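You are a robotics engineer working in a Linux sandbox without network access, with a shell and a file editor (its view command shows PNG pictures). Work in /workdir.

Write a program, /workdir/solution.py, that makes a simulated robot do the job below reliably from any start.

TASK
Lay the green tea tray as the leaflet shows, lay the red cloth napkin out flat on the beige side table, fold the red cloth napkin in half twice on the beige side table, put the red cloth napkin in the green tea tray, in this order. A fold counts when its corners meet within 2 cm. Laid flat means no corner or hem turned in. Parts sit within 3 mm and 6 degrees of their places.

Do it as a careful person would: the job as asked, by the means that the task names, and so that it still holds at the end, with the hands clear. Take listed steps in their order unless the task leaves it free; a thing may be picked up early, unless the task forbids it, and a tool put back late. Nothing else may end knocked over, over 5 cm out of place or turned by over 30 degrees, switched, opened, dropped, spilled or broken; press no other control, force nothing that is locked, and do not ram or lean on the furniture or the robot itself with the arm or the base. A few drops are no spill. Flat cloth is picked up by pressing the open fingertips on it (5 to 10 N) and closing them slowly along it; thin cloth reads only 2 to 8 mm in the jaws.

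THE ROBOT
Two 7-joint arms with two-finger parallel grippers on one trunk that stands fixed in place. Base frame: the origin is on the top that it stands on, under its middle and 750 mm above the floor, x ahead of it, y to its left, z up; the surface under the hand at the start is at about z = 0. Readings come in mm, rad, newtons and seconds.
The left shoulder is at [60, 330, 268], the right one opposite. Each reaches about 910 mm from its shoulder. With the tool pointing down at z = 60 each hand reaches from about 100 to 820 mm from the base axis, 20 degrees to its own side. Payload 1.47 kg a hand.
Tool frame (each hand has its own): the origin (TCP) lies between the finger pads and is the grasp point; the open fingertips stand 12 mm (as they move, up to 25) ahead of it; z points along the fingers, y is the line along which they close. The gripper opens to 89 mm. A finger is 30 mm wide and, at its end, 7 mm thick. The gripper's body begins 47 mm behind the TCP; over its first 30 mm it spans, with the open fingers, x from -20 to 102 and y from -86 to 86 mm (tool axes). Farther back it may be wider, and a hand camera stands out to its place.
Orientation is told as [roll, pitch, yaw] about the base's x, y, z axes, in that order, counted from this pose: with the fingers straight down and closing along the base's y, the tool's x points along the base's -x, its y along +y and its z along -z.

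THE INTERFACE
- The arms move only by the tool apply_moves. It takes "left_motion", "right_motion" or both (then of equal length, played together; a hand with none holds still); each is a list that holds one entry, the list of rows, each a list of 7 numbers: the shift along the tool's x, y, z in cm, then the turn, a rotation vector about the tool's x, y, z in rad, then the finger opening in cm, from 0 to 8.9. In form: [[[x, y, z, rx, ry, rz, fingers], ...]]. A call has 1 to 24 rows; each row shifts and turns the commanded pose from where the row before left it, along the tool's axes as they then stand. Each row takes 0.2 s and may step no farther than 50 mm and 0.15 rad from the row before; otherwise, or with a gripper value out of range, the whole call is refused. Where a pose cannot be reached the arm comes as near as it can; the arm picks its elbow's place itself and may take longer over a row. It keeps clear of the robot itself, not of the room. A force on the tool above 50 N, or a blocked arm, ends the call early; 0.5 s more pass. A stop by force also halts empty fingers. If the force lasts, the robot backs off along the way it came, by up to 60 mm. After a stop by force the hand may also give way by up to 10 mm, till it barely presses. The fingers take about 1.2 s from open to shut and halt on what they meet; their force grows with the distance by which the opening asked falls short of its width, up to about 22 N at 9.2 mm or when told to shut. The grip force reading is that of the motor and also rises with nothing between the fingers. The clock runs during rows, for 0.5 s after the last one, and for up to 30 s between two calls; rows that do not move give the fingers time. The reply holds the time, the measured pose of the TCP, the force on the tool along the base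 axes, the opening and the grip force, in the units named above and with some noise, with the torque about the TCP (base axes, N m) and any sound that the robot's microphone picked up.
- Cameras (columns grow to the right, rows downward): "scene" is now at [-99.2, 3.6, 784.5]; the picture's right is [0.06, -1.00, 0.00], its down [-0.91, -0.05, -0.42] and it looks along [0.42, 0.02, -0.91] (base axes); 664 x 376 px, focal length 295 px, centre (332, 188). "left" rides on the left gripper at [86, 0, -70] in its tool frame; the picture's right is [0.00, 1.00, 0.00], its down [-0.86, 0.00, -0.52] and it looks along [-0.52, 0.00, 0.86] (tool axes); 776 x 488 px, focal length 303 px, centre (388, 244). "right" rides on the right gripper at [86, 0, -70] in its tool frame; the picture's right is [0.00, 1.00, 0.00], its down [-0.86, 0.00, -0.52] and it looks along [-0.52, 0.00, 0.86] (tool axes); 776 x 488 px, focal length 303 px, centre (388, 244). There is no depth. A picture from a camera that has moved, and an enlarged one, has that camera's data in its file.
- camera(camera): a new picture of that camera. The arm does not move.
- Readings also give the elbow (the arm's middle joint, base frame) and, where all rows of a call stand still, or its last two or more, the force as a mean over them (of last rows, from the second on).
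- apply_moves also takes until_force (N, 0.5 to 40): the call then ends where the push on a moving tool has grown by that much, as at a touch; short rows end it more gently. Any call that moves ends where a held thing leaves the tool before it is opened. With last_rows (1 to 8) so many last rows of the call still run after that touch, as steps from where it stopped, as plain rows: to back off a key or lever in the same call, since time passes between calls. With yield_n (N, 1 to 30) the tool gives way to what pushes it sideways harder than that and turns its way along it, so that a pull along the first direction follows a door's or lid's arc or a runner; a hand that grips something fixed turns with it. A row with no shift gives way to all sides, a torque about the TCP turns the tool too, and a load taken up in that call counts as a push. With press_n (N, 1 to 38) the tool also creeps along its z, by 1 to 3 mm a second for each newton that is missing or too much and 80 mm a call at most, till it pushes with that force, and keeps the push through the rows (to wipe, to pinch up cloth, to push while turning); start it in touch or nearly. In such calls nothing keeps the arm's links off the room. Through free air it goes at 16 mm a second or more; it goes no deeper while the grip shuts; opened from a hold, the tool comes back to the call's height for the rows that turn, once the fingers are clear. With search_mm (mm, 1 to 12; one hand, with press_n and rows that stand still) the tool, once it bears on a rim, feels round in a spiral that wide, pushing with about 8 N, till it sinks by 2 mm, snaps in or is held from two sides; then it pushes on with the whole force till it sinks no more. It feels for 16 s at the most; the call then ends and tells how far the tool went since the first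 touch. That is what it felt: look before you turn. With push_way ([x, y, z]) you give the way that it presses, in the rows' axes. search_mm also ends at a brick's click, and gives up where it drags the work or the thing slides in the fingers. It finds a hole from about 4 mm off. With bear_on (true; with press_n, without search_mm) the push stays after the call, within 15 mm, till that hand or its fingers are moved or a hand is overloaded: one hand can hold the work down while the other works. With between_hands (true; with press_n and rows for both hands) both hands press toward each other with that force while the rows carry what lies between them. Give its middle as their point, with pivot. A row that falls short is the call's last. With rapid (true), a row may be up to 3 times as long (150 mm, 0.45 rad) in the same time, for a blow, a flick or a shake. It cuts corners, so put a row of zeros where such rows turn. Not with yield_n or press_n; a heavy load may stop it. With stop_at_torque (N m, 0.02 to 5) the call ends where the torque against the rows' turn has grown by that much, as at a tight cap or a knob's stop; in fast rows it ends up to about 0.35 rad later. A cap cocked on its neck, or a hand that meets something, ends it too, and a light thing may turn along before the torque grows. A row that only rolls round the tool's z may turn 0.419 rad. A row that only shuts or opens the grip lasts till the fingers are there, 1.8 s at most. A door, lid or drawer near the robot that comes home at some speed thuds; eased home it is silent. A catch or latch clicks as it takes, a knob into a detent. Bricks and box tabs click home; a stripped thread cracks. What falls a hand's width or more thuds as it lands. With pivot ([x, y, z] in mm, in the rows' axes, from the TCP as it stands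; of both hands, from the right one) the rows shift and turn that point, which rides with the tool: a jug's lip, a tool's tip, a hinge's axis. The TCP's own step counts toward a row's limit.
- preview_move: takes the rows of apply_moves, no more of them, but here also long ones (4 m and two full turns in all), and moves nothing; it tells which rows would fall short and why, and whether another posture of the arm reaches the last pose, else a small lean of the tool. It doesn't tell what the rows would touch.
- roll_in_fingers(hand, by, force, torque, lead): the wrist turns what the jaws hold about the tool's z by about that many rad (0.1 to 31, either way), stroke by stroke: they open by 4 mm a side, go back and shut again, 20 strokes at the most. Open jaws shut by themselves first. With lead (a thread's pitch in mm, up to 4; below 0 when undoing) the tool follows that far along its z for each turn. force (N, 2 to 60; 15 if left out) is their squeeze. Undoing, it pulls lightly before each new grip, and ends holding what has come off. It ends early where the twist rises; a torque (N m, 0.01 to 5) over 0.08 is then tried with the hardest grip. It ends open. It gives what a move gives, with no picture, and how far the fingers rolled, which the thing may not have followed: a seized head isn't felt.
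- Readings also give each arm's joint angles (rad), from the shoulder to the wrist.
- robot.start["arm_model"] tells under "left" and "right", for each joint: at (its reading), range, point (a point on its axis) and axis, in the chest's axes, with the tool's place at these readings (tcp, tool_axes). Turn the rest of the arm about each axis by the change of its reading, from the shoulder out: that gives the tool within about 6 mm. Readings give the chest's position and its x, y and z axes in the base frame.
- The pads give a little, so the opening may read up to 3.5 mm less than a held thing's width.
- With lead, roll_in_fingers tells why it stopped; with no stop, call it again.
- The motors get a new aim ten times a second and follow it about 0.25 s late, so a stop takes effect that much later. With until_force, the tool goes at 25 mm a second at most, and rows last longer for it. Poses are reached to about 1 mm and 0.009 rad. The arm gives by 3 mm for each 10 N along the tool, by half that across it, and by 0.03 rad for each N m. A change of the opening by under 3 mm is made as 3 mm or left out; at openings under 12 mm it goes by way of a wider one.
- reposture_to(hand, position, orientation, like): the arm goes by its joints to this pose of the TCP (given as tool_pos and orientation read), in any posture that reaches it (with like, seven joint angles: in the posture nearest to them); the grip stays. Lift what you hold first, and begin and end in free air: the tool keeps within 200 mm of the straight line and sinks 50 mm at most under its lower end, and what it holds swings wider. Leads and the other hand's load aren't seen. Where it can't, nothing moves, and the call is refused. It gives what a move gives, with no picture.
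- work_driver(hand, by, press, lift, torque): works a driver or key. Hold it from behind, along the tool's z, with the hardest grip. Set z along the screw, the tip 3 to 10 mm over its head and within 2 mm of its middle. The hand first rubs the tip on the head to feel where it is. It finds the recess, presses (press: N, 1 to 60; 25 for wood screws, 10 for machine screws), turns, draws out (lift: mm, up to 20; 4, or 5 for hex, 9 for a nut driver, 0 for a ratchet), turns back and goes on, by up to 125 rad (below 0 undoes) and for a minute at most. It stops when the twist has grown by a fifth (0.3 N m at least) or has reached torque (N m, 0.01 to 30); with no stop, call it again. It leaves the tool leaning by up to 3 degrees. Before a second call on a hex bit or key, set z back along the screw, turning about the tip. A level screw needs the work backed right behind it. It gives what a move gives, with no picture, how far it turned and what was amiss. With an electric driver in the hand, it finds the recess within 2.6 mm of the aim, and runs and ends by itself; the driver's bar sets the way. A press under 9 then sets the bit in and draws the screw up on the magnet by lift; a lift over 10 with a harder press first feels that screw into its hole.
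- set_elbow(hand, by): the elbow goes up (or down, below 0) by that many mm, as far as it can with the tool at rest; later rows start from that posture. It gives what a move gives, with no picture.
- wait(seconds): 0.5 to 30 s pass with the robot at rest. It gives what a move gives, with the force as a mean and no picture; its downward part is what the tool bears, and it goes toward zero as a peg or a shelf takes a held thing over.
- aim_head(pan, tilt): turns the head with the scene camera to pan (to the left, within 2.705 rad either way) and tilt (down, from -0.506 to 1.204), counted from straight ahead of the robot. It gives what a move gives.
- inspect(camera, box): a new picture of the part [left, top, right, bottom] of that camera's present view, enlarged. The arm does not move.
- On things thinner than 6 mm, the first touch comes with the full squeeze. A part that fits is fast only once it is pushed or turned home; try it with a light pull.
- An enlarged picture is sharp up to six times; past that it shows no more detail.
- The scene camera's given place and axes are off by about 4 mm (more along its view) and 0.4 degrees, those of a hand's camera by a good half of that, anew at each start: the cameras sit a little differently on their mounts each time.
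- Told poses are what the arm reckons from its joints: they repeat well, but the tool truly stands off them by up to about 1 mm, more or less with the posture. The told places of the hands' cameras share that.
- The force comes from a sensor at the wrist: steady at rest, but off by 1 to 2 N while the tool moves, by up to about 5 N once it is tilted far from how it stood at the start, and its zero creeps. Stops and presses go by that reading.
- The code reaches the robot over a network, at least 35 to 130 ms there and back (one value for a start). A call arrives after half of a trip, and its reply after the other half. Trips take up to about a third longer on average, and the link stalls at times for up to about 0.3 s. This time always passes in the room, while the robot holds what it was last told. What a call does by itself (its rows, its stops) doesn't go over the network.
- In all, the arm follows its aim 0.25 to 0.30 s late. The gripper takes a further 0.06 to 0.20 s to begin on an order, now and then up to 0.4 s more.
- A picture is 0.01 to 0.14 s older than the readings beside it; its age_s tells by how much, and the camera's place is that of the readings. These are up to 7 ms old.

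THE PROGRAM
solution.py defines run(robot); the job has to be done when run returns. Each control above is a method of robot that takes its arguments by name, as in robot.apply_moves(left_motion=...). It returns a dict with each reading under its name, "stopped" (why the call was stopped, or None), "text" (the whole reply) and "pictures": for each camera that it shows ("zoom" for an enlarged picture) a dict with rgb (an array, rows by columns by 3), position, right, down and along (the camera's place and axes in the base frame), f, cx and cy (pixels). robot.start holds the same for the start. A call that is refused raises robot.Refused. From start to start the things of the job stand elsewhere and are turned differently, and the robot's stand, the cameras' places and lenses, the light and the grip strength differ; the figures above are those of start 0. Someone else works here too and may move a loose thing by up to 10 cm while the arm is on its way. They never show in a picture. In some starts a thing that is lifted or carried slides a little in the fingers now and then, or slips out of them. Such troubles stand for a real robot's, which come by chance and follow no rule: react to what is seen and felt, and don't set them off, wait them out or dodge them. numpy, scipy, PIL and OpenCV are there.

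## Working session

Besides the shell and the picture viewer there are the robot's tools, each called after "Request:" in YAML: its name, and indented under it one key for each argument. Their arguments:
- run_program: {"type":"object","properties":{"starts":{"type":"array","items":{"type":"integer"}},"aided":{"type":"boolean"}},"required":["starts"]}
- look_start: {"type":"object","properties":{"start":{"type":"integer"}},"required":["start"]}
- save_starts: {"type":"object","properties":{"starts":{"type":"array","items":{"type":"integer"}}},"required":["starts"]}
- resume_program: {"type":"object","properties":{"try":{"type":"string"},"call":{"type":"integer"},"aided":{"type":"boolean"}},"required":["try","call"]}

Start 0 reads:
clock: 0.0
left_tool_pos: [415.1, 488.8, 263.4]
left_orientation: [0.005, 0.0, -0.004]
left_wrist_force: [0.0, 0.0, 0.0]
left_torque: [0.0, 0.0, 0.0]
left_gripper_width: 88.9
left_grip_force: 0.1
left_joint angles: [-0.749, -0.309, 0.297, 2.239, 0.091, 1.197, 2.639]
left_elbow: [40.1, 291.0, 561.9]
right_tool_pos: [461.2, 35.5, 344.4]
right_orientation: [0.0, 0.0, 0.002]
right_wrist_force: [0.0, 0.0, 0.0]
right_torque: [0.0, 0.0, 0.0]
right_gripper_width: 88.9
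right_grip_force: 0.0
right_joint angles: [0.642, 0.236, 0.115, 1.414, -0.028, 1.492, -2.386]
right_elbow: [151.8, -254.1, 540.8]
chest position: [0.2, 0.1, 268.0]
chest axes: [[1.0, 0.0, 0.0], [0.0, 1.0, 0.0], [0.0, 0.0, 1.0]]
head pan, tilt: [0.058, 1.14]
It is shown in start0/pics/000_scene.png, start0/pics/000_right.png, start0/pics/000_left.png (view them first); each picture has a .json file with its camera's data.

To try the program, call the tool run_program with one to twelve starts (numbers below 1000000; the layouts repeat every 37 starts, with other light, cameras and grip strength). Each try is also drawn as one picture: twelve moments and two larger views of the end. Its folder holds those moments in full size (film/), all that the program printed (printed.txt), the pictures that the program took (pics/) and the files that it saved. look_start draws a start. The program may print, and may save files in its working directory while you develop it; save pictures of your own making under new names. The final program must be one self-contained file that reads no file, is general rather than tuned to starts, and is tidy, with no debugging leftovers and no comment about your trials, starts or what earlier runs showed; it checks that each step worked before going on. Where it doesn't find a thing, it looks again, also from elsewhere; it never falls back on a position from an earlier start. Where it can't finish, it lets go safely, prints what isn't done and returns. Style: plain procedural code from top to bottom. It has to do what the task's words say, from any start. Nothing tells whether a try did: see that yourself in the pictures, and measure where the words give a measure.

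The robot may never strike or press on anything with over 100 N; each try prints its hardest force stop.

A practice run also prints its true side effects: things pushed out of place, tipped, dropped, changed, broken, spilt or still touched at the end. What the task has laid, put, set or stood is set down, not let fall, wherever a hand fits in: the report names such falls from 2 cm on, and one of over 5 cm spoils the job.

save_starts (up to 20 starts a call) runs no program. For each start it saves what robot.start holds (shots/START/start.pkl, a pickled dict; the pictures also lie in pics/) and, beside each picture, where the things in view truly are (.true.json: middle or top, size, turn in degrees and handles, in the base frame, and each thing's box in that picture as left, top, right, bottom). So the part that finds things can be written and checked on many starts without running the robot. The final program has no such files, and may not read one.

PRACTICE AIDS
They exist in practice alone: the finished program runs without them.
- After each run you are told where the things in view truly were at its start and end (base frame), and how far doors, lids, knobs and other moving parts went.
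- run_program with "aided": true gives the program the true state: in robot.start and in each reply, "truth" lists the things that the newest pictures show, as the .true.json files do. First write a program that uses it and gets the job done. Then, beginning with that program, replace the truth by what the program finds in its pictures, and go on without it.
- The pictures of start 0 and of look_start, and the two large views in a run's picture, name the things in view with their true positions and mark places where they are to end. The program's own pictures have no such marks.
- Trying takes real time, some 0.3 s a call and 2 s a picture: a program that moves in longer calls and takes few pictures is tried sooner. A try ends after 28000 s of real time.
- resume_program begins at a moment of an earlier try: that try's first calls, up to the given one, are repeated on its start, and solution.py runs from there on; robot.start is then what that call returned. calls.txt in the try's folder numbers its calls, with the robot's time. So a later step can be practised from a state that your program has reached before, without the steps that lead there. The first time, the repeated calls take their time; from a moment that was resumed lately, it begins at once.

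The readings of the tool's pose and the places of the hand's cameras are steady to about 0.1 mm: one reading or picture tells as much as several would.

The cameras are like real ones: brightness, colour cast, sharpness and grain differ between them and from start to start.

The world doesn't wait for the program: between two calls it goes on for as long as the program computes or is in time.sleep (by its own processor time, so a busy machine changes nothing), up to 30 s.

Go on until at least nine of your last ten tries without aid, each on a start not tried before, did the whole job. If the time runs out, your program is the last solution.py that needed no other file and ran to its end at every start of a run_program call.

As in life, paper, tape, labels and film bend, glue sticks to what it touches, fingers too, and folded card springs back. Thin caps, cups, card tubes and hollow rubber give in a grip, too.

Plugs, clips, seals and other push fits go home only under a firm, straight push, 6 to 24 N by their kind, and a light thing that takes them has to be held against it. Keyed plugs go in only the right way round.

```bash
cd /workdir; ls -laR . | head -50; for f in start0/pics/*.json; do echo $f; cat $f; echo; done; nproc; free -g; python3 -V; python3 -c "import cv2, scipy, numpy; print(cv2.__version__, scipy.__version__, numpy.__version__)"
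```

```text
.:
total 16
drwxr-xr-x  4 agent agent 4096 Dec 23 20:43 .
drwxr-xr-x 22 root  root  4096 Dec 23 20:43 ..
drwxr-xr-x  2 agent agent 4096 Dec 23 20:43 pics
drwxr-xr-x  3 agent agent 4096 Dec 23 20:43 start0

./pics:
total 8
drwxr-xr-x 2 agent agent 4096 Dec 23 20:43 .
drwxr-xr-x 4 agent agent 4096 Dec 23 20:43 ..

./start0:
total 12
drwxr-xr-x 3 agent agent 4096 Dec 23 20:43 .
drwxr-xr-x 4 agent agent 4096 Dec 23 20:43 ..
drwxr-xr-x 2 agent agent 4096 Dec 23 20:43 pics

./start0/pics:
total 1512
drwxr-xr-x 2 agent agent   4096 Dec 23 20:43 .
drwxr-xr-x 3 agent agent   4096 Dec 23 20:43 ..
-rw-r--r-- 1 agent agent    192 Jan  1  1970 000_left.json
-rw-r--r-- 1 agent agent 543426 Jan  1  1970 000_left.png
-rw-r--r-- 1 agent agent    190 Jan  1  1970 000_right.json
-rw-r--r-- 1 agent agent 588173 Jan  1  1970 000_right.png
-rw-r--r-- 1 agent agent    192 Jan  1  1970 000_scene.json
-rw-r--r-- 1 agent agent 392841 Jan  1  1970 000_scene.png
start0/pics/000_left.json
{"position": [329.0, 487.6, 334.2], "right": [0.0022, 1.0, 0.0051], "down": [0.8561, -0.0046, 0.5167], "along": [0.5167, 0.0032, -0.8561], "f": 302.7, "cx": 388.0, "cy": 244.0, "age_s": 0.047}
start0/pics/000_right.json
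{"position": [376.1, 35.8, 415.3], "right": [-0.0016, 1.0, 0.001], "down": [0.8563, 0.0008, 0.5166], "along": [0.5166, 0.0016, -0.8563], "f": 302.7, "cx": 388.0, "cy": 244.0, "age_s": 0.025}
start0/pics/000_scene.json
{"position": [-99.2, 3.6, 784.5], "right": [0.0582, -0.9983, 0.0], "down": [-0.9069, -0.0528, -0.418], "along": [0.4173, 0.0243, -0.9085], "f": 294.8, "cx": 332.0, "cy": 188.0, "age_s": 0.018}
2
               total        used        free      shared  buff/cache   available
Mem:               3           0           3           0           0           3
Swap:              0           0           0
Python 3.13.15
4.12.0 1.16.1 2.3.5
```

View /workdir/start0/pics/000_scene.png

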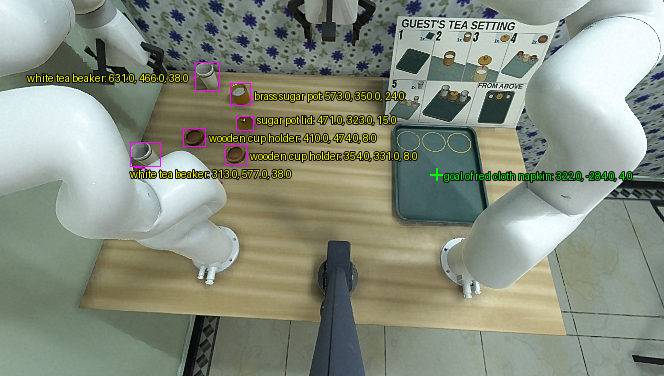

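View /workdir/start0/pics/000_right.png

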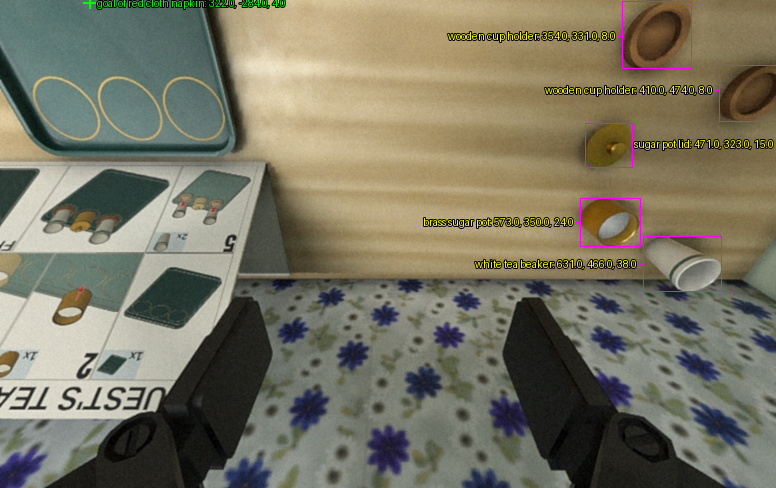

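View /workdir/start0/pics/000_left.png

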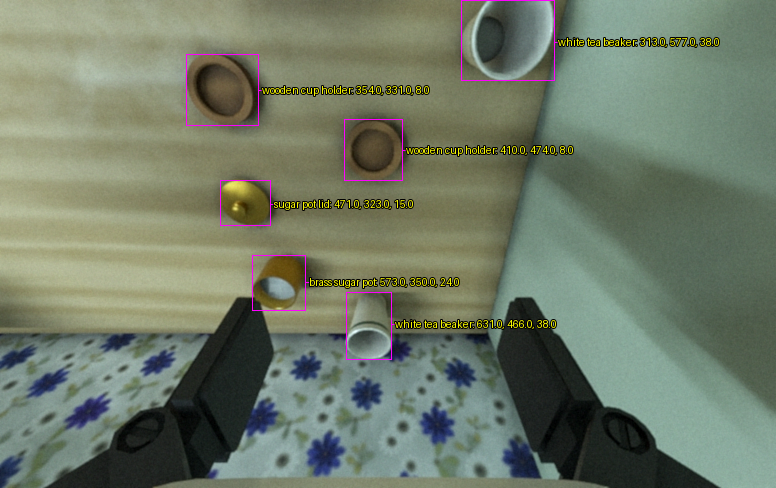

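Request:
save_starts:
  starts: [0,1,2,3,4,5,6,7,8,9,10,11,12,13,14,15,16,17,18,19]

```text
shots/0: start.pkl, pics/000_scene.true.json, pics/000_right.true.json, pics/000_left.true.json
shots/1: start.pkl, pics/000_scene.true.json, pics/000_right.true.json, pics/000_left.true.json
shots/2: start.pkl, pics/000_scene.true.json, pics/000_right.true.json, pics/000_left.true.json
shots/3: start.pkl, pics/000_scene.true.json, pics/000_right.true.json, pics/000_left.true.json
shots/4: start.pkl, pics/000_scene.true.json, pics/000_right.true.json, pics/000_left.true.json
shots/5: start.pkl, pics/000_scene.true.json, pics/000_right.true.json, pics/000_left.true.json
shots/6: start.pkl, pics/000_scene.true.json, pics/000_right.true.json, pics/000_left.true.json
shots/7: start.pkl, pics/000_scene.true.json, pics/000_right.true.json, pics/000_left.true.json
shots/8: start.pkl, pics/000_scene.true.json, pics/000_right.true.json, pics/000_left.true.json
shots/9: start.pkl, pics/000_scene.true.json, pics/000_right.true.json, pics/000_left.true.json
shots/10: start.pkl, pics/000_scene.true.json, pics/000_right.true.json, pics/000_left.true.json
shots/11: start.pkl, pics/000_scene.true.json, pics/000_right.true.json, pics/000_left.true.json
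shots/12: start.pkl, pics/000_scene.true.json, pics/000_right.true.json, pics/000_left.true.json
shots/13: start.pkl, pics/000_scene.true.json, pics/000_right.true.json, pics/000_left.true.json
shots/14: start.pkl, pics/000_scene.true.json, pics/000_right.true.json, pics/000_left.true.json
shots/15: start.pkl, pics/000_scene.true.json, pics/000_right.true.json, pics/000_left.true.json
shots/16: start.pkl, pics/000_scene.true.json, pics/000_right.true.json, pics/000_left.true.json
shots/17: start.pkl, pics/000_scene.true.json, pics/000_right.true.json, pics/000_left.true.json
shots/18: start.pkl, pics/000_scene.true.json, pics/000_right.true.json, pics/000_left.true.json
shots/19: start.pkl, pics/000_scene.true.json, pics/000_right.true.json, pics/000_left.true.json
```

Request:
look_start:
  start: 1

```text
clock: 0.0
left_tool_pos: [393.0, 244.2, 299.1]
left_orientation: [0.0, 0.0, -0.002]
left_wrist_force: [0.0, 0.0, 0.0]
left_torque: [0.0, 0.0, 0.0]
left_gripper_width: 88.8
left_grip_force: 0.1
left_joint angles: [0.361, -0.463, -0.089, 2.276, -0.04, 1.326, -2.85]
left_elbow: [-17.1, 363.8, 554.0]
right_tool_pos: [449.0, -112.7, 253.2]
right_orientation: [0.0, 0.0, 0.0]
right_wrist_force: [0.0, 0.0, 0.0]
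right_torque: [0.0, 0.0, 0.0]
right_gripper_width: 88.8
right_grip_force: 0.1
right_joint angles: [0.56, -0.096, -0.049, 2.073, -0.005, 1.162, -2.627]
right_elbow: [82.0, -318.9, 565.1]
chest position: [0.1, 0.0, 268.0]
chest axes: [[1.0, -0.0004, 0.0], [0.0004, 1.0, 0.0], [0.0, 0.0, 1.0]]
head pan, tilt: [-0.209, 1.166]
pictures: runs/002_start1/pics/000_scene.png, runs/002_start1/pics/000_right.png, runs/002_start1/pics/000_left.png
```

Request:
save_starts:
  starts: [20,21,22,23,24,25,26,27,28,29,30,31,32,33,34,35,36]

```text
shots/20: start.pkl, pics/000_scene.true.json, pics/000_right.true.json, pics/000_left.true.json
shots/21: start.pkl, pics/000_scene.true.json, pics/000_right.true.json, pics/000_left.true.json
shots/22: start.pkl, pics/000_scene.true.json, pics/000_right.true.json, pics/000_left.true.json
shots/23: start.pkl, pics/000_scene.true.json, pics/000_right.true.json, pics/000_left.true.json
shots/24: start.pkl, pics/000_scene.true.json, pics/000_right.true.json, pics/000_left.true.json
shots/25: start.pkl, pics/000_scene.true.json, pics/000_right.true.json, pics/000_left.true.json
shots/26: start.pkl, pics/000_scene.true.json, pics/000_right.true.json, pics/000_left.true.json
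shots/27: start.pkl, pics/000_scene.true.json, pics/000_right.true.json, pics/000_left.true.json
shots/28: start.pkl, pics/000_scene.true.json, pics/000_right.true.json, pics/000_left.true.json
shots/29: start.pkl, pics/000_scene.true.json, pics/000_right.true.json, pics/000_left.true.json
shots/30: start.pkl, pics/000_scene.true.json, pics/000_right.true.json, pics/000_left.true.json
shots/31: start.pkl, pics/000_scene.true.json, pics/000_right.true.json, pics/000_left.true.json
shots/32: start.pkl, pics/000_scene.true.json, pics/000_right.true.json, pics/000_left.true.json
shots/33: start.pkl, pics/000_scene.true.json, pics/000_right.true.json, pics/000_left.true.json
shots/34: start.pkl, pics/000_scene.true.json, pics/000_right.true.json, pics/000_left.true.json
shots/35: start.pkl, pics/000_scene.true.json, pics/000_right.true.json, pics/000_left.true.json
shots/36: start.pkl, pics/000_scene.true.json, pics/000_right.true.json, pics/000_left.true.json
```

```bash
cd /workdir; ls shots/0 shots/0/pics; cat shots/0/pics/*.true.json; python3 -c "
import pickle
d=pickle.load(open('shots/0/start.pkl','rb'))
for k,v in d.items():
    if k=='pictures':
        for c,p in v.items(): print(c,{a:(b if a!='rgb' else b.shape) for a,b in p.items()})
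    else: print(k,repr(v))
"
```

```text
shots/0:
pics
start.pkl

shots/0/pics:
000_left.json
000_left.png
000_left.true.json
000_right.json
000_right.png
000_right.true.json
000_scene.json
000_scene.png
000_scene.true.json
{"time_s": 0.0, "things": [{"name": "wooden cup holder", "centre": [410.0, 474.0, 8.0], "size": [60.0, 60.0, 15.0], "yaw": -53.0, "tilt": 0, "foot_top_z": [0.0, 15.0], "box": [344, 119, 402, 180]}, {"name": "white tea beaker", "centre": [313.0, 577.0, 38.0], "size": [56.0, 55.0, 76.0], "yaw": 169.0, "tilt": 0, "foot_top_z": [0.0, 76.0], "box": [461, 0, 554, 80]}, {"name": "wooden cup holder", "centre": [354.0, 331.0, 8.0], "size": [60.0, 60.0, 15.0], "yaw": -83.0, "tilt": 0, "foot_top_z": [0.0, 15.0], "box": [186, 54, 258, 125]}, {"name": "white tea beaker", "centre": [631.0, 466.0, 38.0], "size": [56.0, 55.0, 76.0], "yaw": -82.0, "tilt": 0, "foot_top_z": [0.0, 76.0], "box": [346, 292, 391, 359]}, {"name": "brass sugar pot", "centre": [573.0, 350.0, 24.0], "size": [54.0, 54.0, 48.0], "yaw": 81.0, "tilt": 0, "foot_top_z": [0.0, 48.0], "box": [252, 255, 305, 310]}, {"name": "sugar pot lid", "centre": [471.0, 323.0, 15.0], "size": [56.0, 56.0, 30.0], "yaw": 143.0, "tilt": 0, "foot_top_z": [0.0, 30.0], "box": [220, 180, 270, 225]}, {"name": "beige side table", "top": [297.0, 46.0, 0.0], "size": [1180.0, 780.0], "yaw": -90.0}, {"name": "tea tray", "top": [322.0, -284.0, 4.0], "size": [244.0, 309.0], "yaw": -90.0}]}{"time_s": 0.0, "things": [{"name": "wooden cup holder", "centre": [410.0, 474.0, 8.0], "size": [60.0, 60.0, 15.0], "yaw": -53.0, "tilt": 0, "foot_top_z": [0.0, 15.0], "box": [719, 65, 776, 121]}, {"name": "white tea beaker", "centre": [313.0, 577.0, 38.0], "size": [56.0, 55.0, 76.0], "yaw": 169.0, "tilt": 0, "foot_top_z": [0.0, 76.0]}, {"name":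 "wooden cup holder", "centre": [354.0, 331.0, 8.0], "size": [60.0, 60.0, 15.0], "yaw": -83.0, "tilt": 0, "foot_top_z": [0.0, 15.0], "box": [622, 1, 691, 68]}, {"name": "white tea beaker", "centre": [631.0, 466.0, 38.0], "size": [56.0, 55.0, 76.0], "yaw": -82.0, "tilt": 0, "foot_top_z": [0.0, 76.0], "box": [643, 236, 721, 291]}, {"name": "brass sugar pot", "centre": [573.0, 350.0, 24.0], "size": [54.0, 54.0, 48.0], "yaw": 81.0, "tilt": 0, "foot_top_z": [0.0, 48.0], "box": [580, 198, 640, 246]}, {"name": "sugar pot lid", "centre": [471.0, 323.0, 15.0], "size": [56.0, 56.0, 30.0], "yaw": 143.0, "tilt": 0, "foot_top_z": [0.0, 30.0], "box": [585, 123, 632, 167]}, {"name": "beige side table", "top": [297.0, 46.0, 0.0], "size": [1180.0, 780.0], "yaw": -90.0}, {"name": "tea tray", "top": [322.0, -284.0, 4.0], "size": [244.0, 309.0], "yaw": -90.0}]}{"time_s": 0.0, "things": [{"name": "wooden cup holder", "centre": [410.0, 474.0, 8.0], "size": [60.0, 60.0, 15.0], "yaw": -53.0, "tilt": 0, "foot_top_z": [0.0, 15.0], "box": [183, 128, 205, 146]}, {"name": "white tea beaker", "centre": [313.0, 577.0, 38.0], "size": [56.0, 55.0, 76.0], "yaw": 169.0, "tilt": 0, "foot_top_z": [0.0, 76.0], "box": [130, 142, 160, 166]}, {"name": "wooden cup holder", "centre": [354.0, 331.0, 8.0], "size": [60.0, 60.0, 15.0], "yaw": -83.0, "tilt": 0, "foot_top_z": [0.0, 15.0], "box": [225, 145, 246, 164]}, {"name": "white tea beaker", "centre": [631.0, 466.0, 38.0], "size": [56.0, 55.0, 76.0], "yaw": -82.0, "tilt": 0, "foot_top_z": [0.0, 76.0], "box": [195, 62, 219, 90]}, {"name": "brass sugar pot", "centre": [573.0, 350.0, 24.0], "size": [54.0, 54.0, 48.0], "yaw": 81.0, "tilt": 0, "foot_top_z": [0.0, 48.0], "box": [230, 83, 250, 105]}, {"name": "sugar pot lid", "centre": [471.0, 323.0, 15.0], "size": [56.0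, 56.0, 30.0], "yaw": 143.0, "tilt": 0, "foot_top_z": [0.0, 30.0], "box": [236, 116, 253, 130]}, {"name": "beige side table", "top": [297.0, 46.0, 0.0], "size": [1180.0, 780.0], "yaw": -90.0}, {"name": "tea tray", "top": [322.0, -284.0, 4.0], "size": [244.0, 309.0], "yaw": -90.0}]}stopped None
text 'clock: 0.0\nleft_tool_pos: [415.1, 488.8, 263.4]\nleft_orientation: [0.005, 0.0, -0.004]\nleft_wrist_force: [0.0, 0.0, 0.0]\nleft_torque: [0.0, 0.0, 0.0]\nleft_gripper_width: 88.9\nleft_grip_force: 0.1\nleft_joint angles: [-0.749, -0.309, 0.297, 2.239, 0.091, 1.197, 2.639]\nleft_elbow: [40.1, 291.0, 561.9]\nright_tool_pos: [461.2, 35.5, 344.4]\nright_orientation: [0.0, 0.0, 0.002]\nright_wrist_force: [0.0, 0.0, 0.0]\nright_torque: [0.0, 0.0, 0.0]\nright_gripper_width: 88.9\nright_grip_force: 0.0\nright_joint angles: [0.642, 0.236, 0.115, 1.414, -0.028, 1.492, -2.386]\nright_elbow: [151.8, -254.1, 540.8]\nchest position: [0.2, 0.1, 268.0]\nchest axes: [[1.0, 0.0, 0.0], [0.0, 1.0, 0.0], [0.0, 0.0, 1.0]]\nhead pan, tilt: [0.058, 1.14]'
clock 0.0
left_tool_pos [415.1, 488.8, 263.4]
left_orientation [0.005, 0.0, -0.004]
left_wrist_force [0.0, 0.0, 0.0]
left_torque [0.0, 0.0, 0.0]
left_gripper_width 88.9
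left_grip_force 0.1
left_joint angles [-0.749, -0.309, 0.297, 2.239, 0.091, 1.197, 2.639]
left_elbow [40.1, 291.0, 561.9]
right_tool_pos [461.2, 35.5, 344.4]
right_orientation [0.0, 0.0, 0.002]
right_wrist_force [0.0, 0.0, 0.0]
right_torque [0.0, 0.0, 0.0]
right_gripper_width 88.9
right_grip_force 0.0
right_joint angles [0.642, 0.236, 0.115, 1.414, -0.028, 1.492, -2.386]
right_elbow [151.8, -254.1, 540.8]
chest position [0.2, 0.1, 268.0]
chest axes [[1.0, 0.0, 0.0], [0.0, 1.0, 0.0], [0.0, 0.0, 1.0]]
head pan, tilt [0.058, 1.14]
scene {'position': array([-99.2,   3.6, 784.5]), 'right': array([ 0.0582, -0.9983,  0.    ]), 'down': array([-0.9069, -0.0528, -0.418 ]), 'along': array([ 0.4173,  0.0243, -0.9085]), 'f': 294.8, 'cx': 332.0, 'cy': 188.0, 'age_s': 0.018, 'rgb': (376, 664, 3)}
right {'position': array([376.1,  35.8, 415.3]), 'right': array([-0.0016,  1.    ,  0.001 ]), 'down': array([8.563e-01, 8.000e-04, 5.166e-01]), 'along': array([ 0.5166,  0.0016, -0.8563]), 'f': 302.7, 'cx': 388.0, 'cy': 244.0, 'age_s': 0.025, 'rgb': (488, 776, 3)}
left {'position': array([329. , 487.6, 334.2]), 'right': array([0.0022, 1.    , 0.0051]), 'down': array([ 0.8561, -0.0046,  0.5167]), 'along': array([ 0.5167,  0.0032, -0.8561]), 'f': 302.7, 'cx': 388.0, 'cy': 244.0, 'age_s': 0.047, 'rgb': (488, 776, 3)}
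arm_model {'left': {'at': [-0.74944, -0.30875, 0.29601, 2.23943, 0.09146, 1.19712, 2.63911], 'range': [[-3.05433, 3.05433], [-2.02458, 2.05949], [-3.05433, 3.05433], [-0.05236, 3.15905], [-3.05433, 3.05433], [-1.65806, 3.10669], [-3.05433, 3.05433]], 'point': [[60.0, 330.0, 0.0], [60.0, 330.0, 0.0], [-5.2, 269.4, 279.2], [40.3, 290.7, 294.4], [348.3, 451.1, 242.2], [348.3, 451.1, 242.2], [415.0, 488.0, 145.4]], 'axis': [[0.0, 0.0, -1.0], [-0.6813, 0.732, 0.0], [0.2224, 0.207, -0.9527], [-0.4482, 0.8895, 0.0886], [-0.8173, -0.4479, 0.3626], [-0.4794, 0.8776, 0.0036], [-0.0006, -0.0044, 1.0]], 'slides': [False, False, False, False, False, False, False], 'tcp': [415.1, 488.6, -4.4], 'tool_axes': [[-1.0, 0.0026, -0.0006], [0.0026, 1.0, 0.0044], [0.0006, 0.0044, -1.0]]}, 'right': {'at': [0.6428, 0.23614, 0.11484, 1.41389, -0.02705, 1.49278, -2.38587], 'range': [[-3.05433, 3.05433], [-2.02458, 2.05949], [-3.05433, 3.05433], [-0.05236, 3.15905], [-3.05433, 3.05433], [-1.65806, 3.10669], [-3.05433, 3.05433]], 'point': [[60.0, -330.0, 0.0], [60.0, -330.0, 0.0], [114.9, -288.9, 284.9], [151.9, -253.7, 272.7], [405.9, -16.6, 323.3], [405.9, -16.6, 323.3], [461.2, 35.5, 226.4]], 'axis': [[0.0, 0.0, 1.0], [-0.5995, 0.8004, 0.0], [0.1873, 0.1403, 0.9722], [-0.6847, 0.7283, 0.0268], [0.7249, 0.6844, -0.0777], [-0.6865, 0.7271, -0.0002], [0.0003, 0.0, -1.0]], 'slides': [False, False, False, False, False, False, False], 'tcp': [461.3, 35.5, 76.6], 'tool_axes': [[-1.0, -0.001, -0.0003], [-0.001, 1.0, 0.0], [0.0003, 0.0, -1.0]]}}
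```

View /workdir/runs/002_start1/pics/000_scene.png

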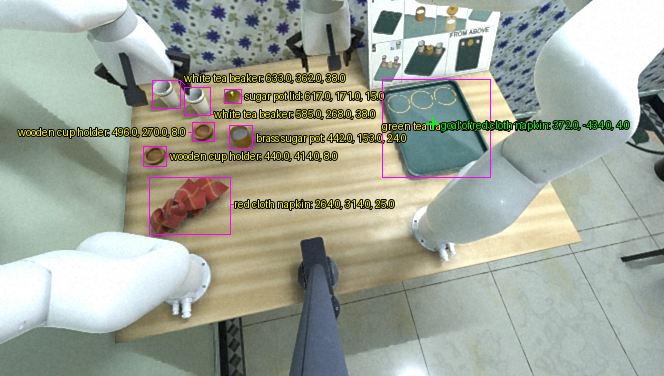

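```bash
cd /workdir; mkdir -p v; cat > mont.py <<'E'
import pickle, numpy as np, cv2, json, glob
ims=[]
for s in range(37):
    d=pickle.load(open(f'shots/{s}/start.pkl','rb'))
    im=d['pictures']['scene']['rgb'][:,:,::-1].copy()
    cv2.putText(im,str(s),(10,360),0,1,(0,0,255),2)
    ims.append(im)
for k in range(0,37,9):
    g=ims[k:k+9]
    while len(g)<9: g.append(np.zeros_like(ims[0]))
    cv2.imwrite(f'v/m{k}.png',np.vstack([np.hstack(g[i:i+3]) for i in (0,3,6)]))
for s in range(37):
    T={}
    for f in glob.glob(f'shots/{s}/pics/*.true.json'):
        for t in json.load(open(f))['things']:
            T[(t['name'],tuple(t.get('centre',t.get('top'))))]=t
    d=pickle.load(open(f'shots/{s}/start.pkl','rb'))
    print(s, 'L',d['left_tool_pos'],'R',d['right_tool_pos'])
    print('   ', '; '.join(f"{k[0].split()[-1] if 'tray' not in k[0] else k[0]} {[int(a) for a in k[1]]}"+(f" {[int(a) for a in t['size']]} y{int(t['yaw'])}" if any(w in k[0] for w in('tray','napkin','table')) else '') for k,t in sorted(T.items())))
E
python3 mont.py
```

```text
0 L [415.1, 488.8, 263.4] R [461.2, 35.5, 344.4]
    table [297, 46, 0] [1180, 780] y-90; pot [573, 350, 24]; lid [471, 323, 15]; tea tray [322, -284, 4] [244, 309] y-90; beaker [313, 577, 38]; beaker [631, 466, 38]; holder [354, 331, 8]; holder [410, 474, 8]
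1 L [393.0, 244.2, 299.1] R [449.0, -112.7, 253.2]Traceback (most recent call last):
  File "/workdir/mont.py", line 19, in <module>
    print('   ', '; '.join(f"{k[0].split()[-1] if 'tray' not in k[0] else k[0]} {[int(a) for a in k[1]]}"+(f" {[int(a) for a in t['size']]} y{int(t['yaw'])}" if any(w in k[0] for w in('tray','napkin','table')) else '') for k,t in sorted(T.items())))
                 ~~~~~~~~~^^^^^^^^^^^^^^^^^^^^^^^^^^^^^^^^^^^^^^^^^^^^^^^^^^^^^^^^^^^^^^^^^^^^^^^^^^^^^^^^^^^^^^^^^^^^^^^^^^^^^^^^^^^^^^^^^^^^^^^^^^^^^^^^^^^^^^^^^^^^^^^^^^^^^^^^^^^^^^^^^^^^^^^^^^^^^^^^^^^^^^^^^^^^^^^^^^^^^^^^^^^^^^^^^^^^^^^^^^^^^^
  File "/workdir/mont.py", line 19, in <genexpr>
    print('   ', '; '.join(f"{k[0].split()[-1] if 'tray' not in k[0] else k[0]} {[int(a) for a in k[1]]}"+(f" {[int(a) for a in t['size']]} y{int(t['yaw'])}" if any(w in k[0] for w in('tray','napkin','table')) else '') for k,t in sorted(T.items())))
                                                                                                                                ~^^^^^^^^
KeyError: 'size'
```

View /workdir/v/m0.png

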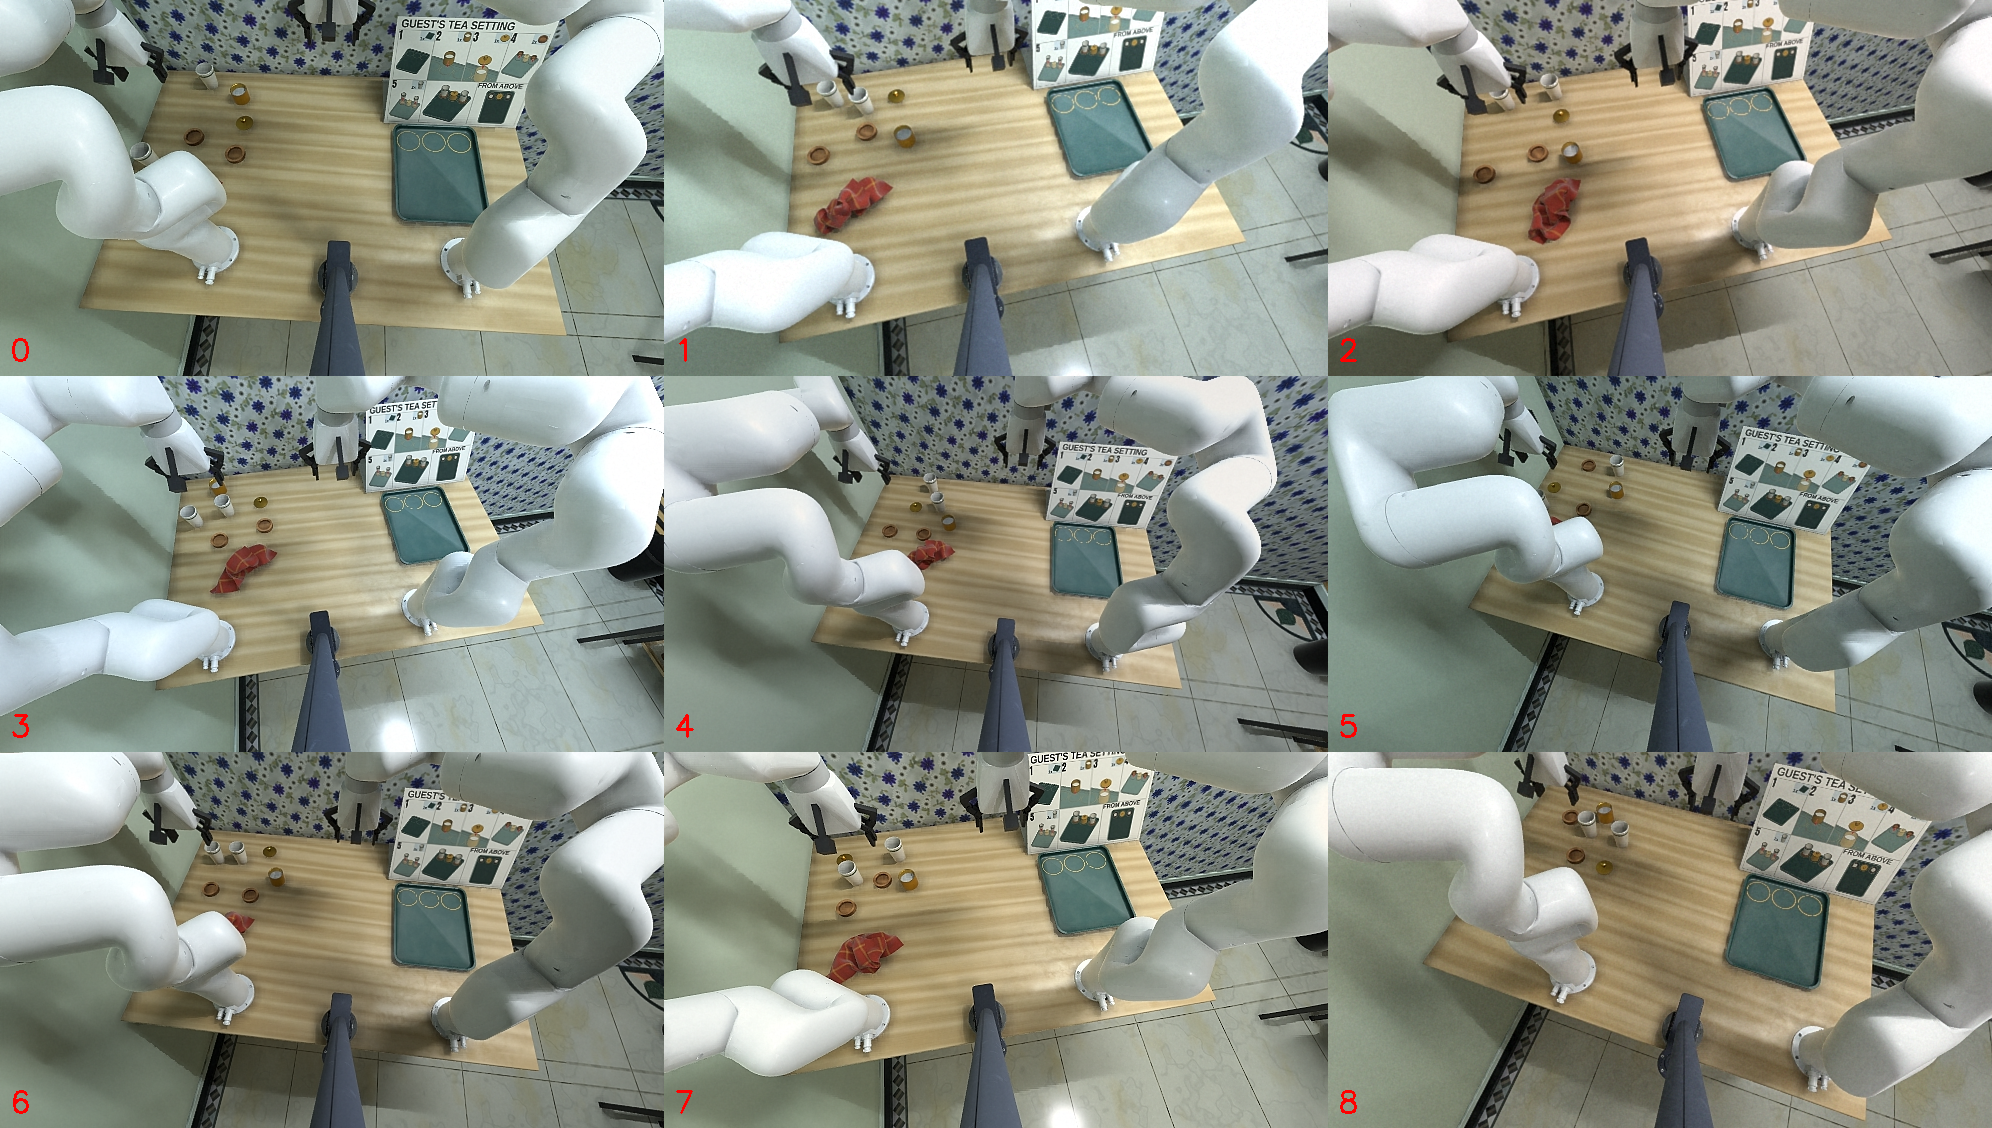

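```bash
cd /workdir; cat shots/1/pics/000_scene.true.json; echo; cat > tl.py <<'E'
import pickle, numpy as np, cv2, json, glob
for s in range(37):
    T={}
    for f in glob.glob(f'shots/{s}/pics/*.true.json'):
        for t in json.load(open(f))['things']:
            T[(t['name'],tuple(t.get('centre',t.get('top'))))]=t
    d=pickle.load(open(f'shots/{s}/start.pkl','rb'))
    I=lambda v: ','.join(str(int(a)) for a in v)
    print(s, 'L',I(d['left_tool_pos']),'R',I(d['right_tool_pos']), '; '.join(f"{k[0].split()[-1][:4]} {I(k[1][:2])}"+(f" y{int(t.get('yaw',0))}" if any(w in k[0] for w in('tray','table')) else '') for k,t in sorted(T.items()) if k[0]!='green tea tray'))
E
python3 tl.py
```

```text
{"time_s": 0.0, "things": [{"name": "wooden cup holder", "centre": [440.0, 414.0, 8.0], "size": [60.0, 60.0, 15.0], "yaw": 67.0, "tilt": 0, "foot_top_z": [0.0, 15.0], "box": [143, 146, 166, 166]}, {"name": "white tea beaker", "centre": [633.0, 362.0, 38.0], "size": [56.0, 55.0, 76.0], "yaw": -83.0, "tilt": 0, "foot_top_z": [0.0, 76.0], "box": [152, 80, 180, 108]}, {"name": "wooden cup holder", "centre": [496.0, 270.0, 8.0], "size": [60.0, 60.0, 15.0], "yaw": -118.0, "tilt": 0, "foot_top_z": [0.0, 15.0], "box": [192, 122, 214, 141]}, {"name": "white tea beaker", "centre": [585.0, 268.0, 38.0], "size": [56.0, 55.0, 76.0], "yaw": 5.0, "tilt": 0, "foot_top_z": [0.0, 76.0], "box": [184, 87, 210, 115]}, {"name": "brass sugar pot", "centre": [442.0, 153.0, 24.0], "size": [54.0, 54.0, 48.0], "yaw": -93.0, "tilt": 0, "foot_top_z": [0.0, 48.0], "box": [229, 125, 252, 148]}, {"name": "sugar pot lid", "centre": [617.0, 171.0, 15.0], "size": [56.0, 56.0, 30.0], "yaw": 130.0, "tilt": 0, "foot_top_z": [0.0, 30.0], "box": [224, 89, 241, 103]}, {"name": "red cloth napkin", "centre": [264.0, 314.0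, 25.0], "corners": [[294.0, 205.0, 1.0], [325.0, 239.0, 2.0], [235.0, 416.0, 19.0], [193.0, 397.0, 14.0]], "top_z": 69.0, "own_corners": [[317.0, 306.0, 1.0], [294.0, 205.0, 1.0], [325.0, 301.0, 43.0], [232.0, 416.0, 5.0]], "lies_open": 0.18, "box": [149, 177, 230, 234]}, {"name": "beige side table", "top": [347.0, -104.0, 0.0], "size": [1180.0, 780.0], "yaw": -90.0}, {"name": "tea tray", "top": [372.0, -434.0, 4.0], "size": [244.0, 309.0], "yaw": -90.0}, {"name": "green tea tray", "centre": [372.0, -434.0, 10.0], "size": [250.0, 315.0, 20.0], "yaw": -90.0, "tilt": 0, "foot_top_z": [0.0, 20.0], "box": [382, 79, 490, 177]}]}
0 L 415,488,263 R 461,35,344 tabl 297,46 y-90; pot 573,350; lid 471,323; tray 322,-284 y-90; beak 313,577; beak 631,466; hold 354,331; hold 410,474
1 L 393,244,299 R 449,-112,253 tabl 347,-104 y-90; pot 442,153; napk 264,314; lid 617,171; tray 372,-434 y-90; beak 585,268; beak 633,362; hold 440,414; hold 496,270
2 L 399,232,286 R 373,-118,308 tabl 347,-104 y-90; pot 401,145; napk 244,211; lid 567,171; tray 372,-434 y-90; beak 650,344; beak 663,183; hold 394,416; hold 434,253
3 L 392,244,322 R 379,-95,314 tabl 347,-104 y-90; pot 661,332; napk 306,229; lid 572,170; tray 372,-434 y-90; beak 513,412; beak 545,295; hold 420,326; hold 458,159
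4 L 432,473,273 R 498,0,318 tabl 347,46 y-90; pot 467,279; napk 306,333; lid 550,451; tray 372,-284 y-90; leaf 641,-339 y-90; beak 557,339; beak 666,399; hold 410,377; hold 410,523
5 L 343,514,267 R 386,64,326 tabl 297,96 y-90; pot 481,357; napk 231,514; lid 442,624; tray 322,-234 y-90; beak 344,622; beak 590,386; hold 368,461; hold 595,529
6 L 406,447,282 R 463,3,275 tabl 347,46 y-90; pot 503,284; napk 265,414; lid 642,345; tray 372,-284 y-90; leaf 652,-344 y-90; beak 579,536; beak 589,445; hold 423,369; hold 434,523
7 L 393,242,312 R 378,-99,327 tabl 347,-54 y-90; pot 490,193; napk 256,333; lid 627,420; tray 372,-384 y-90; beak 532,375; beak 609,227; hold 425,403; hold 517,286
8 L 426,478,247 R 455,82,291 tabl 347,146 y-90; pot 616,465; lid 411,385; tray 372,-184 y-90; leaf 641,-239 y-90; beak 527,369; beak 533,487; hold 425,493; hold 576,582
9 L 392,362,294 R 503,0,288 tabl 347,-4 y-90; pot 445,215; napk 264,349; lid 667,271; tray 372,-334 y-90; beak 478,302; beak 565,497; hold 379,468; hold 481,396
10 L 467,340,327 R 446,-122,249 tabl 347,-104 y-90; pot 656,362; napk 287,264; lid 523,149; tray 372,-434 y-90; leaf 647,-461 y-89; beak 432,131; beak 638,207; hold 407,293; hold 537,354
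11 L 403,498,315 R 385,69,338 tabl 297,96 y-90; pot 334,597; napk 210,421; lid 482,320; tray 322,-234 y-90; beak 373,341; beak 584,534; hold 378,490; hold 485,471
12 L 404,370,264 R 390,-35,306 tabl 347,-4 y-90; pot 616,400; napk 266,399; lid 428,251; tray 372,-334 y-90; beak 526,502; beak 606,271; hold 405,346; hold 520,370
13 L 153,608,240 R 456,75,278 tabl 347,146 y-90; pot 420,396; napk 258,512; lid 530,380; tray 372,-184 y-90; leaf 650,-206 y-90; beak 555,598; beak 619,478; hold 410,535; hold 445,648
14 L 395,241,288 R 381,-88,318 tabl 347,-104 y-90; pot 419,142; napk 309,274; lid 517,433; tray 372,-434 y-90; beak 501,125; beak 570,338; hold 405,363; hold 409,229
15 L 490,441,336 R 462,4,342 tabl 347,-4 y-90; pot 434,286; napk 281,307; lid 577,403; tray 372,-334 y-90; beak 385,471; beak 522,513; hold 470,430; hold 544,269
16 L 432,165,271 R 447,-118,275 tabl 347,-104 y-90; pot 431,112; napk 237,263; lid 521,241; tray 372,-434 y-90; leaf 648,-469 y-89; beak 441,391; beak 553,352; hold 429,239; hold 622,187
17 L 416,488,339 R 459,52,240 tabl 297,146 y-90; pot 295,672; napk 222,451; lid 392,372; tray 322,-184 y-90; leaf 591,-239 y-90; beak 408,573; beak 514,416; hold 355,464; hold 486,659
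18 L 473,248,246 R 434,-158,248 tabl 347,-104 y-90; pot 447,153; napk 254,176; lid 523,149; tray 372,-434 y-90; leaf 641,-489 y-90; beak 578,235; beak 672,206; hold 416,259; hold 543,326
19 L 430,474,250 R 385,73,346 tabl 347,96 y-90; pot 402,355; napk 238,499; lid 511,334; tray 372,-234 y-90; beak 417,591; beak 636,485; hold 404,475; hold 545,454
20 L 357,536,254 R 462,8,330 tabl 347,96 y-90; pot 606,608; napk 252,461; lid 659,368; tray 372,-234 y-90; leaf 644,-273 y-89; beak 434,624; beak 443,308; hold 430,486; hold 544,463
21 L 395,504,346 R 462,24,339 tabl 297,46 y-90; pot 369,307; napk 233,392; lid 458,321; tray 322,-284 y-90; beak 340,519; beak 613,408; hold 353,424; hold 491,434
22 L 446,367,339 R 384,-70,334 tabl 297,-54 y-90; pot 352,206; napk 239,279; lid 490,457; tray 322,-384 y-90; beak 599,402; beak 610,222; hold 441,157; hold 501,265
23 L 366,465,333 R 462,0,275 tabl 297,146 y-90; pot 346,357; napk 177,489; lid 353,524; tray 322,-184 y-90; leaf 591,-239 y-90; beak 354,438; beak 557,668; hold 446,671; hold 549,537
24 L 387,253,333 R 387,-51,301 tabl 347,-104 y-90; pot 593,392; napk 252,210; lid 519,149; tray 372,-434 y-90; beak 437,176; beak 630,186; hold 370,382; hold 477,303
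25 L 367,525,316 R 388,52,293 tabl 347,46 y-90; pot 531,259; napk 281,413; lid 583,344; tray 372,-284 y-90; beak 531,444; beak 675,319; hold 430,419; hold 439,572
26 L 475,333,340 R 445,-126,272 tabl 347,-104 y-90; pot 423,107; napk 264,240; lid 521,143; tray 372,-434 y-90; beak 545,290; beak 589,408; hold 435,238; hold 437,395
27 L 355,509,348 R 453,89,280 tabl 347,96 y-90; pot 473,307; napk 248,434; lid 430,397; tray 372,-234 y-90; beak 564,544; beak 684,519; hold 409,495; hold 613,373
28 L 480,423,243 R 385,-69,284 tabl 297,-54 y-90; pot 396,197; napk 231,285; lid 597,374; tray 322,-384 y-90; beak 504,287; beak 616,271; hold 395,347; hold 499,387
29 L 426,178,242 R 368,-130,330 tabl 347,-104 y-90; pot 490,129; napk 277,225; lid 618,298; tray 372,-434 y-90; leaf 646,-370 y-90; beak 422,341; beak 659,177; hold 429,214; hold 517,305
30 L 423,187,258 R 369,-130,322 tabl 347,-104 y-90; pot 655,197; napk 280,233; lid 543,255; tray 372,-434 y-90; beak 487,113; beak 645,285; hold 418,209; hold 432,337
31 L 152,608,347 R 462,13,290 tabl 297,96 y-90; pot 368,574; napk 231,515; lid 470,352; tray 322,-234 y-90; leaf 593,-287 y-90; beak 347,336; beak 472,579; hold 404,451; hold 549,470
32 L 418,198,297 R 378,-99,297 tabl 347,-104 y-90; pot 494,120; napk 256,193; lid 584,368; tray 372,-434 y-90; beak 494,249; beak 611,195; hold 385,383; hold 395,275
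33 L 396,239,321 R 379,-94,302 tabl 347,-104 y-90; pot 482,117; napk 261,264; lid 658,316; tray 372,-434 y-90; beak 426,401; beak 476,239; hold 525,347; hold 575,175
34 L 378,516,316 R 463,23,259 tabl 297,96 y-90; pot 587,520; napk 221,427; lid 478,534; tray 322,-234 y-90; leaf 598,-292 y-90; beak 315,548; beak 432,349; hold 352,448; hold 396,537
35 L 418,269,264 R 383,-80,334 tabl 347,-104 y-90; pot 378,121; napk 279,221; lid 505,156; tray 372,-434 y-90; beak 420,431; beak 530,251; hold 398,235; hold 611,408
36 L 511,337,248 R 382,-86,334 tabl 297,-54 y-90; pot 359,193; napk 224,334; lid 455,212; tray 322,-384 y-90; leaf 602,-365 y-90; beak 409,298; beak 559,352; hold 383,417; hold 637,231
```

```bash
cd /workdir; cat > solution.py <<'E'
import numpy as np
def run(robot):
    print([a for a in dir(robot) if not a.startswith('_')])
    r=robot.aim_head(pan=-0.45,tilt=0.8)
    print(r['text'])
    print(r.keys(), r['pictures'].keys())
    p=r['pictures']['scene']
    def proj(P):
        d=np.array(P)-p['position']; z=d@p['along']
        return p['cx']+p['f']*(d@p['right'])/z, p['cy']+p['f']*(d@p['down'])/z
    tr=[t for t in robot.start['truth'] if t['name']=='tea tray'][0]['top']
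    u,v=proj([tr[0]+230,tr[1]-40,100])
    r=robot.inspect(camera='scene',box=[int(u-85),int(v-60),int(u+85),int(v+60)])
    print(r['text']); print({k:(v if k!='rgb' else v.shape) for k,v in r['pictures']['zoom'].items()})
    print(r['truth'])
E
```

```text
(no output)
```

Request:
run_program:
  starts: [0,4]
  aided: true

```text
start 0: the program crashed; ended at 1 s after 1 calls; force stops 0; side effects: none; picture: runs/004_start0/film.png
truly, at the start (base frame, mm): wooden cup holder middle [410.0, 474.0, 8.0], turned -53.0 degrees; white tea beaker middle [313.0, 577.0, 38.0], turned 169.0 degrees; wooden cup holder middle [354.0, 331.0, 8.0], turned -83.0 degrees; white tea beaker middle [631.0, 466.0, 38.0], turned -82.0 degrees; brass sugar pot middle [573.0, 350.0, 24.0], turned 81.0 degrees; sugar pot lid middle [471.0, 323.0, 15.0], turned 143.0 degrees; beige side table top [297.0, 46.0, 0.0], turned -90.0 degrees; tea tray top [322.0, -284.0, 4.0], turned -90.0 degrees
truly, at the end (base frame, mm): wooden cup holder middle [410.0, 474.0, 8.0], turned -53.0 degrees; white tea beaker middle [313.0, 577.0, 38.0], turned 169.0 degrees; wooden cup holder middle [354.0, 331.0, 8.0], turned -83.0 degrees; white tea beaker middle [631.0, 466.0, 38.0], turned -82.0 degrees; brass sugar pot middle [573.0, 350.0, 24.0], turned 81.0 degrees; sugar pot lid middle [471.0, 323.0, 15.0], turned 143.0 degrees; beige side table top [297.0, 46.0, 0.0], turned -90.0 degrees; tea tray top [322.0, -284.0, 4.0], turned -90.0 degrees
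['Refused', 'start']
clock: 1.4
left_tool_pos: [415.1, 488.8, 263.4]
left_orientation: [0.005, 0.0, -0.004]
left_wrist_force: [-0.1, 0.3, -0.2]
left_torque: [-0.04, -0.02, 0.0]
left_gripper_width: 88.9
left_grip_force: 0.0
left_joint angles: [-0.749, -0.309, 0.297, 2.239, 0.091, 1.197, 2.639]
left_elbow: [40.1, 291.0, 561.9]
right_tool_pos: [461.2, 35.5, 344.4]
right_orientation: [0.0, 0.0, 0.002]
right_wrist_force: [0.0, 0.0, 0.0]
right_torque: [0.01, -0.01, 0.0]
right_gripper_width: 88.9
right_grip_force: 0.0
right_joint angles: [0.642, 0.236, 0.115, 1.414, -0.028, 1.492, -2.386]
right_elbow: [151.8, -254.1, 540.8]
chest position: [0.2, 0.1, 268.0]
chest axes: [[1.0, 0.0, 0.0], [0.0, 1.0, 0.0], [0.0, 0.0, 1.0]]
head pan, tilt: [-0.45, 0.799]
dict_keys(['stopped', 'text', 'clock', 'left_tool_pos', 'left_orientation', 'left_wrist_force', 'left_torque', 'left_gripper_width', 'left_grip_force', 'left_joint angles', 'left_elbow', 'right_tool_pos', 'right_orientation', 'right_wrist_force', 'right_torque', 'right_gripper_width', 'right_grip_force', 'right_joint angles', 'right_elbow', 'chest position', 'chest axes', 'head pan, tilt', 'truth', 'pictures']) dict_keys([])
Traceback (most recent call last):
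  File "solution.py", line 7, in run
    p=r['pictures']['scene']
      ~~~~~~~~~~~~~^^^^^^^^^
KeyError: 'scene'

start 4: the program crashed; ended at 1 s after 1 calls; force stops 0; side effects: none; picture: runs/004_start4/film.png
truly, at the start (base frame, mm): wooden cup holder middle [410.0, 523.0, 8.0], turned -105.0 degrees; white tea beaker middle [666.0, 399.0, 38.0], turned 117.0 degrees; wooden cup holder middle [410.0, 377.0, 8.0], turned -113.0 degrees; white tea beaker middle [557.0, 339.0, 38.0], turned -7.0 degrees; brass sugar pot middle [467.0, 279.0, 24.0], turned -162.0 degrees; sugar pot lid middle [550.0, 451.0, 15.0], turned -118.0 degrees; red cloth napkin middle [306.0, 333.0, 24.0], its own corners [[352.0, 344.0, 1.0], [345.0, 229.0, 1.0], [351.0, 341.0, 57.0], [196.0, 416.0, 31.0]], 19% lying open; beige side table top [347.0, 46.0, 0.0], turned -90.0 degrees; tea tray top [372.0, -284.0, 4.0], turned -90.0 degrees; tea tray leaflet middle [641.0, -339.0, 133.0], turned -90.0 degrees; green tea tray middle [372.0, -284.0, 10.0], turned -90.0 degrees
truly, at the end (base frame, mm): wooden cup holder middle [410.0, 523.0, 8.0], turned -105.0 degrees; white tea beaker middle [666.0, 399.0, 38.0], turned 117.0 degrees; wooden cup holder middle [410.0, 377.0, 8.0], turned -113.0 degrees; white tea beaker middle [557.0, 339.0, 38.0], turned -7.0 degrees; brass sugar pot middle [467.0, 279.0, 24.0], turned -162.0 degrees; sugar pot lid middle [550.0, 451.0, 15.0], turned -118.0 degrees; red cloth napkin middle [306.0, 333.0, 24.0], its own corners [[352.0, 344.0, 1.0], [345.0, 229.0, 1.0], [351.0, 341.0, 57.0], [196.0, 416.0, 31.0]], 19% lying open; beige side table top [347.0, 46.0, 0.0], turned -90.0 degrees; tea tray top [372.0,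 -284.0, 4.0], turned -90.0 degrees; tea tray leaflet middle [641.0, -339.0, 133.0], turned -90.0 degrees; green tea tray middle [372.0, -284.0, 10.0], turned -90.0 degrees
['Refused', 'start']
clock: 1.4
left_tool_pos: [432.1, 473.5, 273.8]
left_orientation: [0.0, 0.0, 0.0]
left_wrist_force: [-0.1, 0.0, 0.0]
left_torque: [0.01, -0.01, 0.0]
left_gripper_width: 88.9
left_grip_force: 0.1
left_joint angles: [-0.473, -0.265, 0.094, 2.183, 0.026, 1.222, 2.751]
left_elbow: [39.0, 313.8, 564.1]
right_tool_pos: [498.6, -0.0, 318.5]
right_orientation: [-0.002, -0.002, -0.002]
right_wrist_force: [0.0, 0.1, 0.1]
right_torque: [0.0, 0.0, 0.0]
right_gripper_width: 88.9
right_grip_force: 0.0
right_joint angles: [0.33, 0.264, 0.377, 1.47, -0.099, 1.428, -2.429]
right_elbow: [170.0, -272.1, 538.0]
chest position: [-0.1, 0.1, 268.2]
chest axes: [[1.0, 0.0, 0.0], [0.0, 1.0, 0.0], [0.0, 0.0, 1.0]]
head pan, tilt: [-0.452, 0.799]
dict_keys(['stopped', 'text', 'clock', 'left_tool_pos', 'left_orientation', 'left_wrist_force', 'left_torque', 'left_gripper_width', 'left_grip_force', 'left_joint angles', 'left_elbow', 'right_tool_pos', 'right_orientation', 'right_wrist_force', 'right_torque', 'right_gripper_width', 'right_grip_force', 'right_joint angles', 'right_elbow', 'chest position', 'chest axes', 'head pan, tilt', 'truth', 'pictures']) dict_keys([])
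Traceback (most recent call last):
  File "solution.py", line 7, in run
    p=r['pictures']['scene']
      ~~~~~~~~~~~~~^^^^^^^^^
KeyError: 'scene'
```

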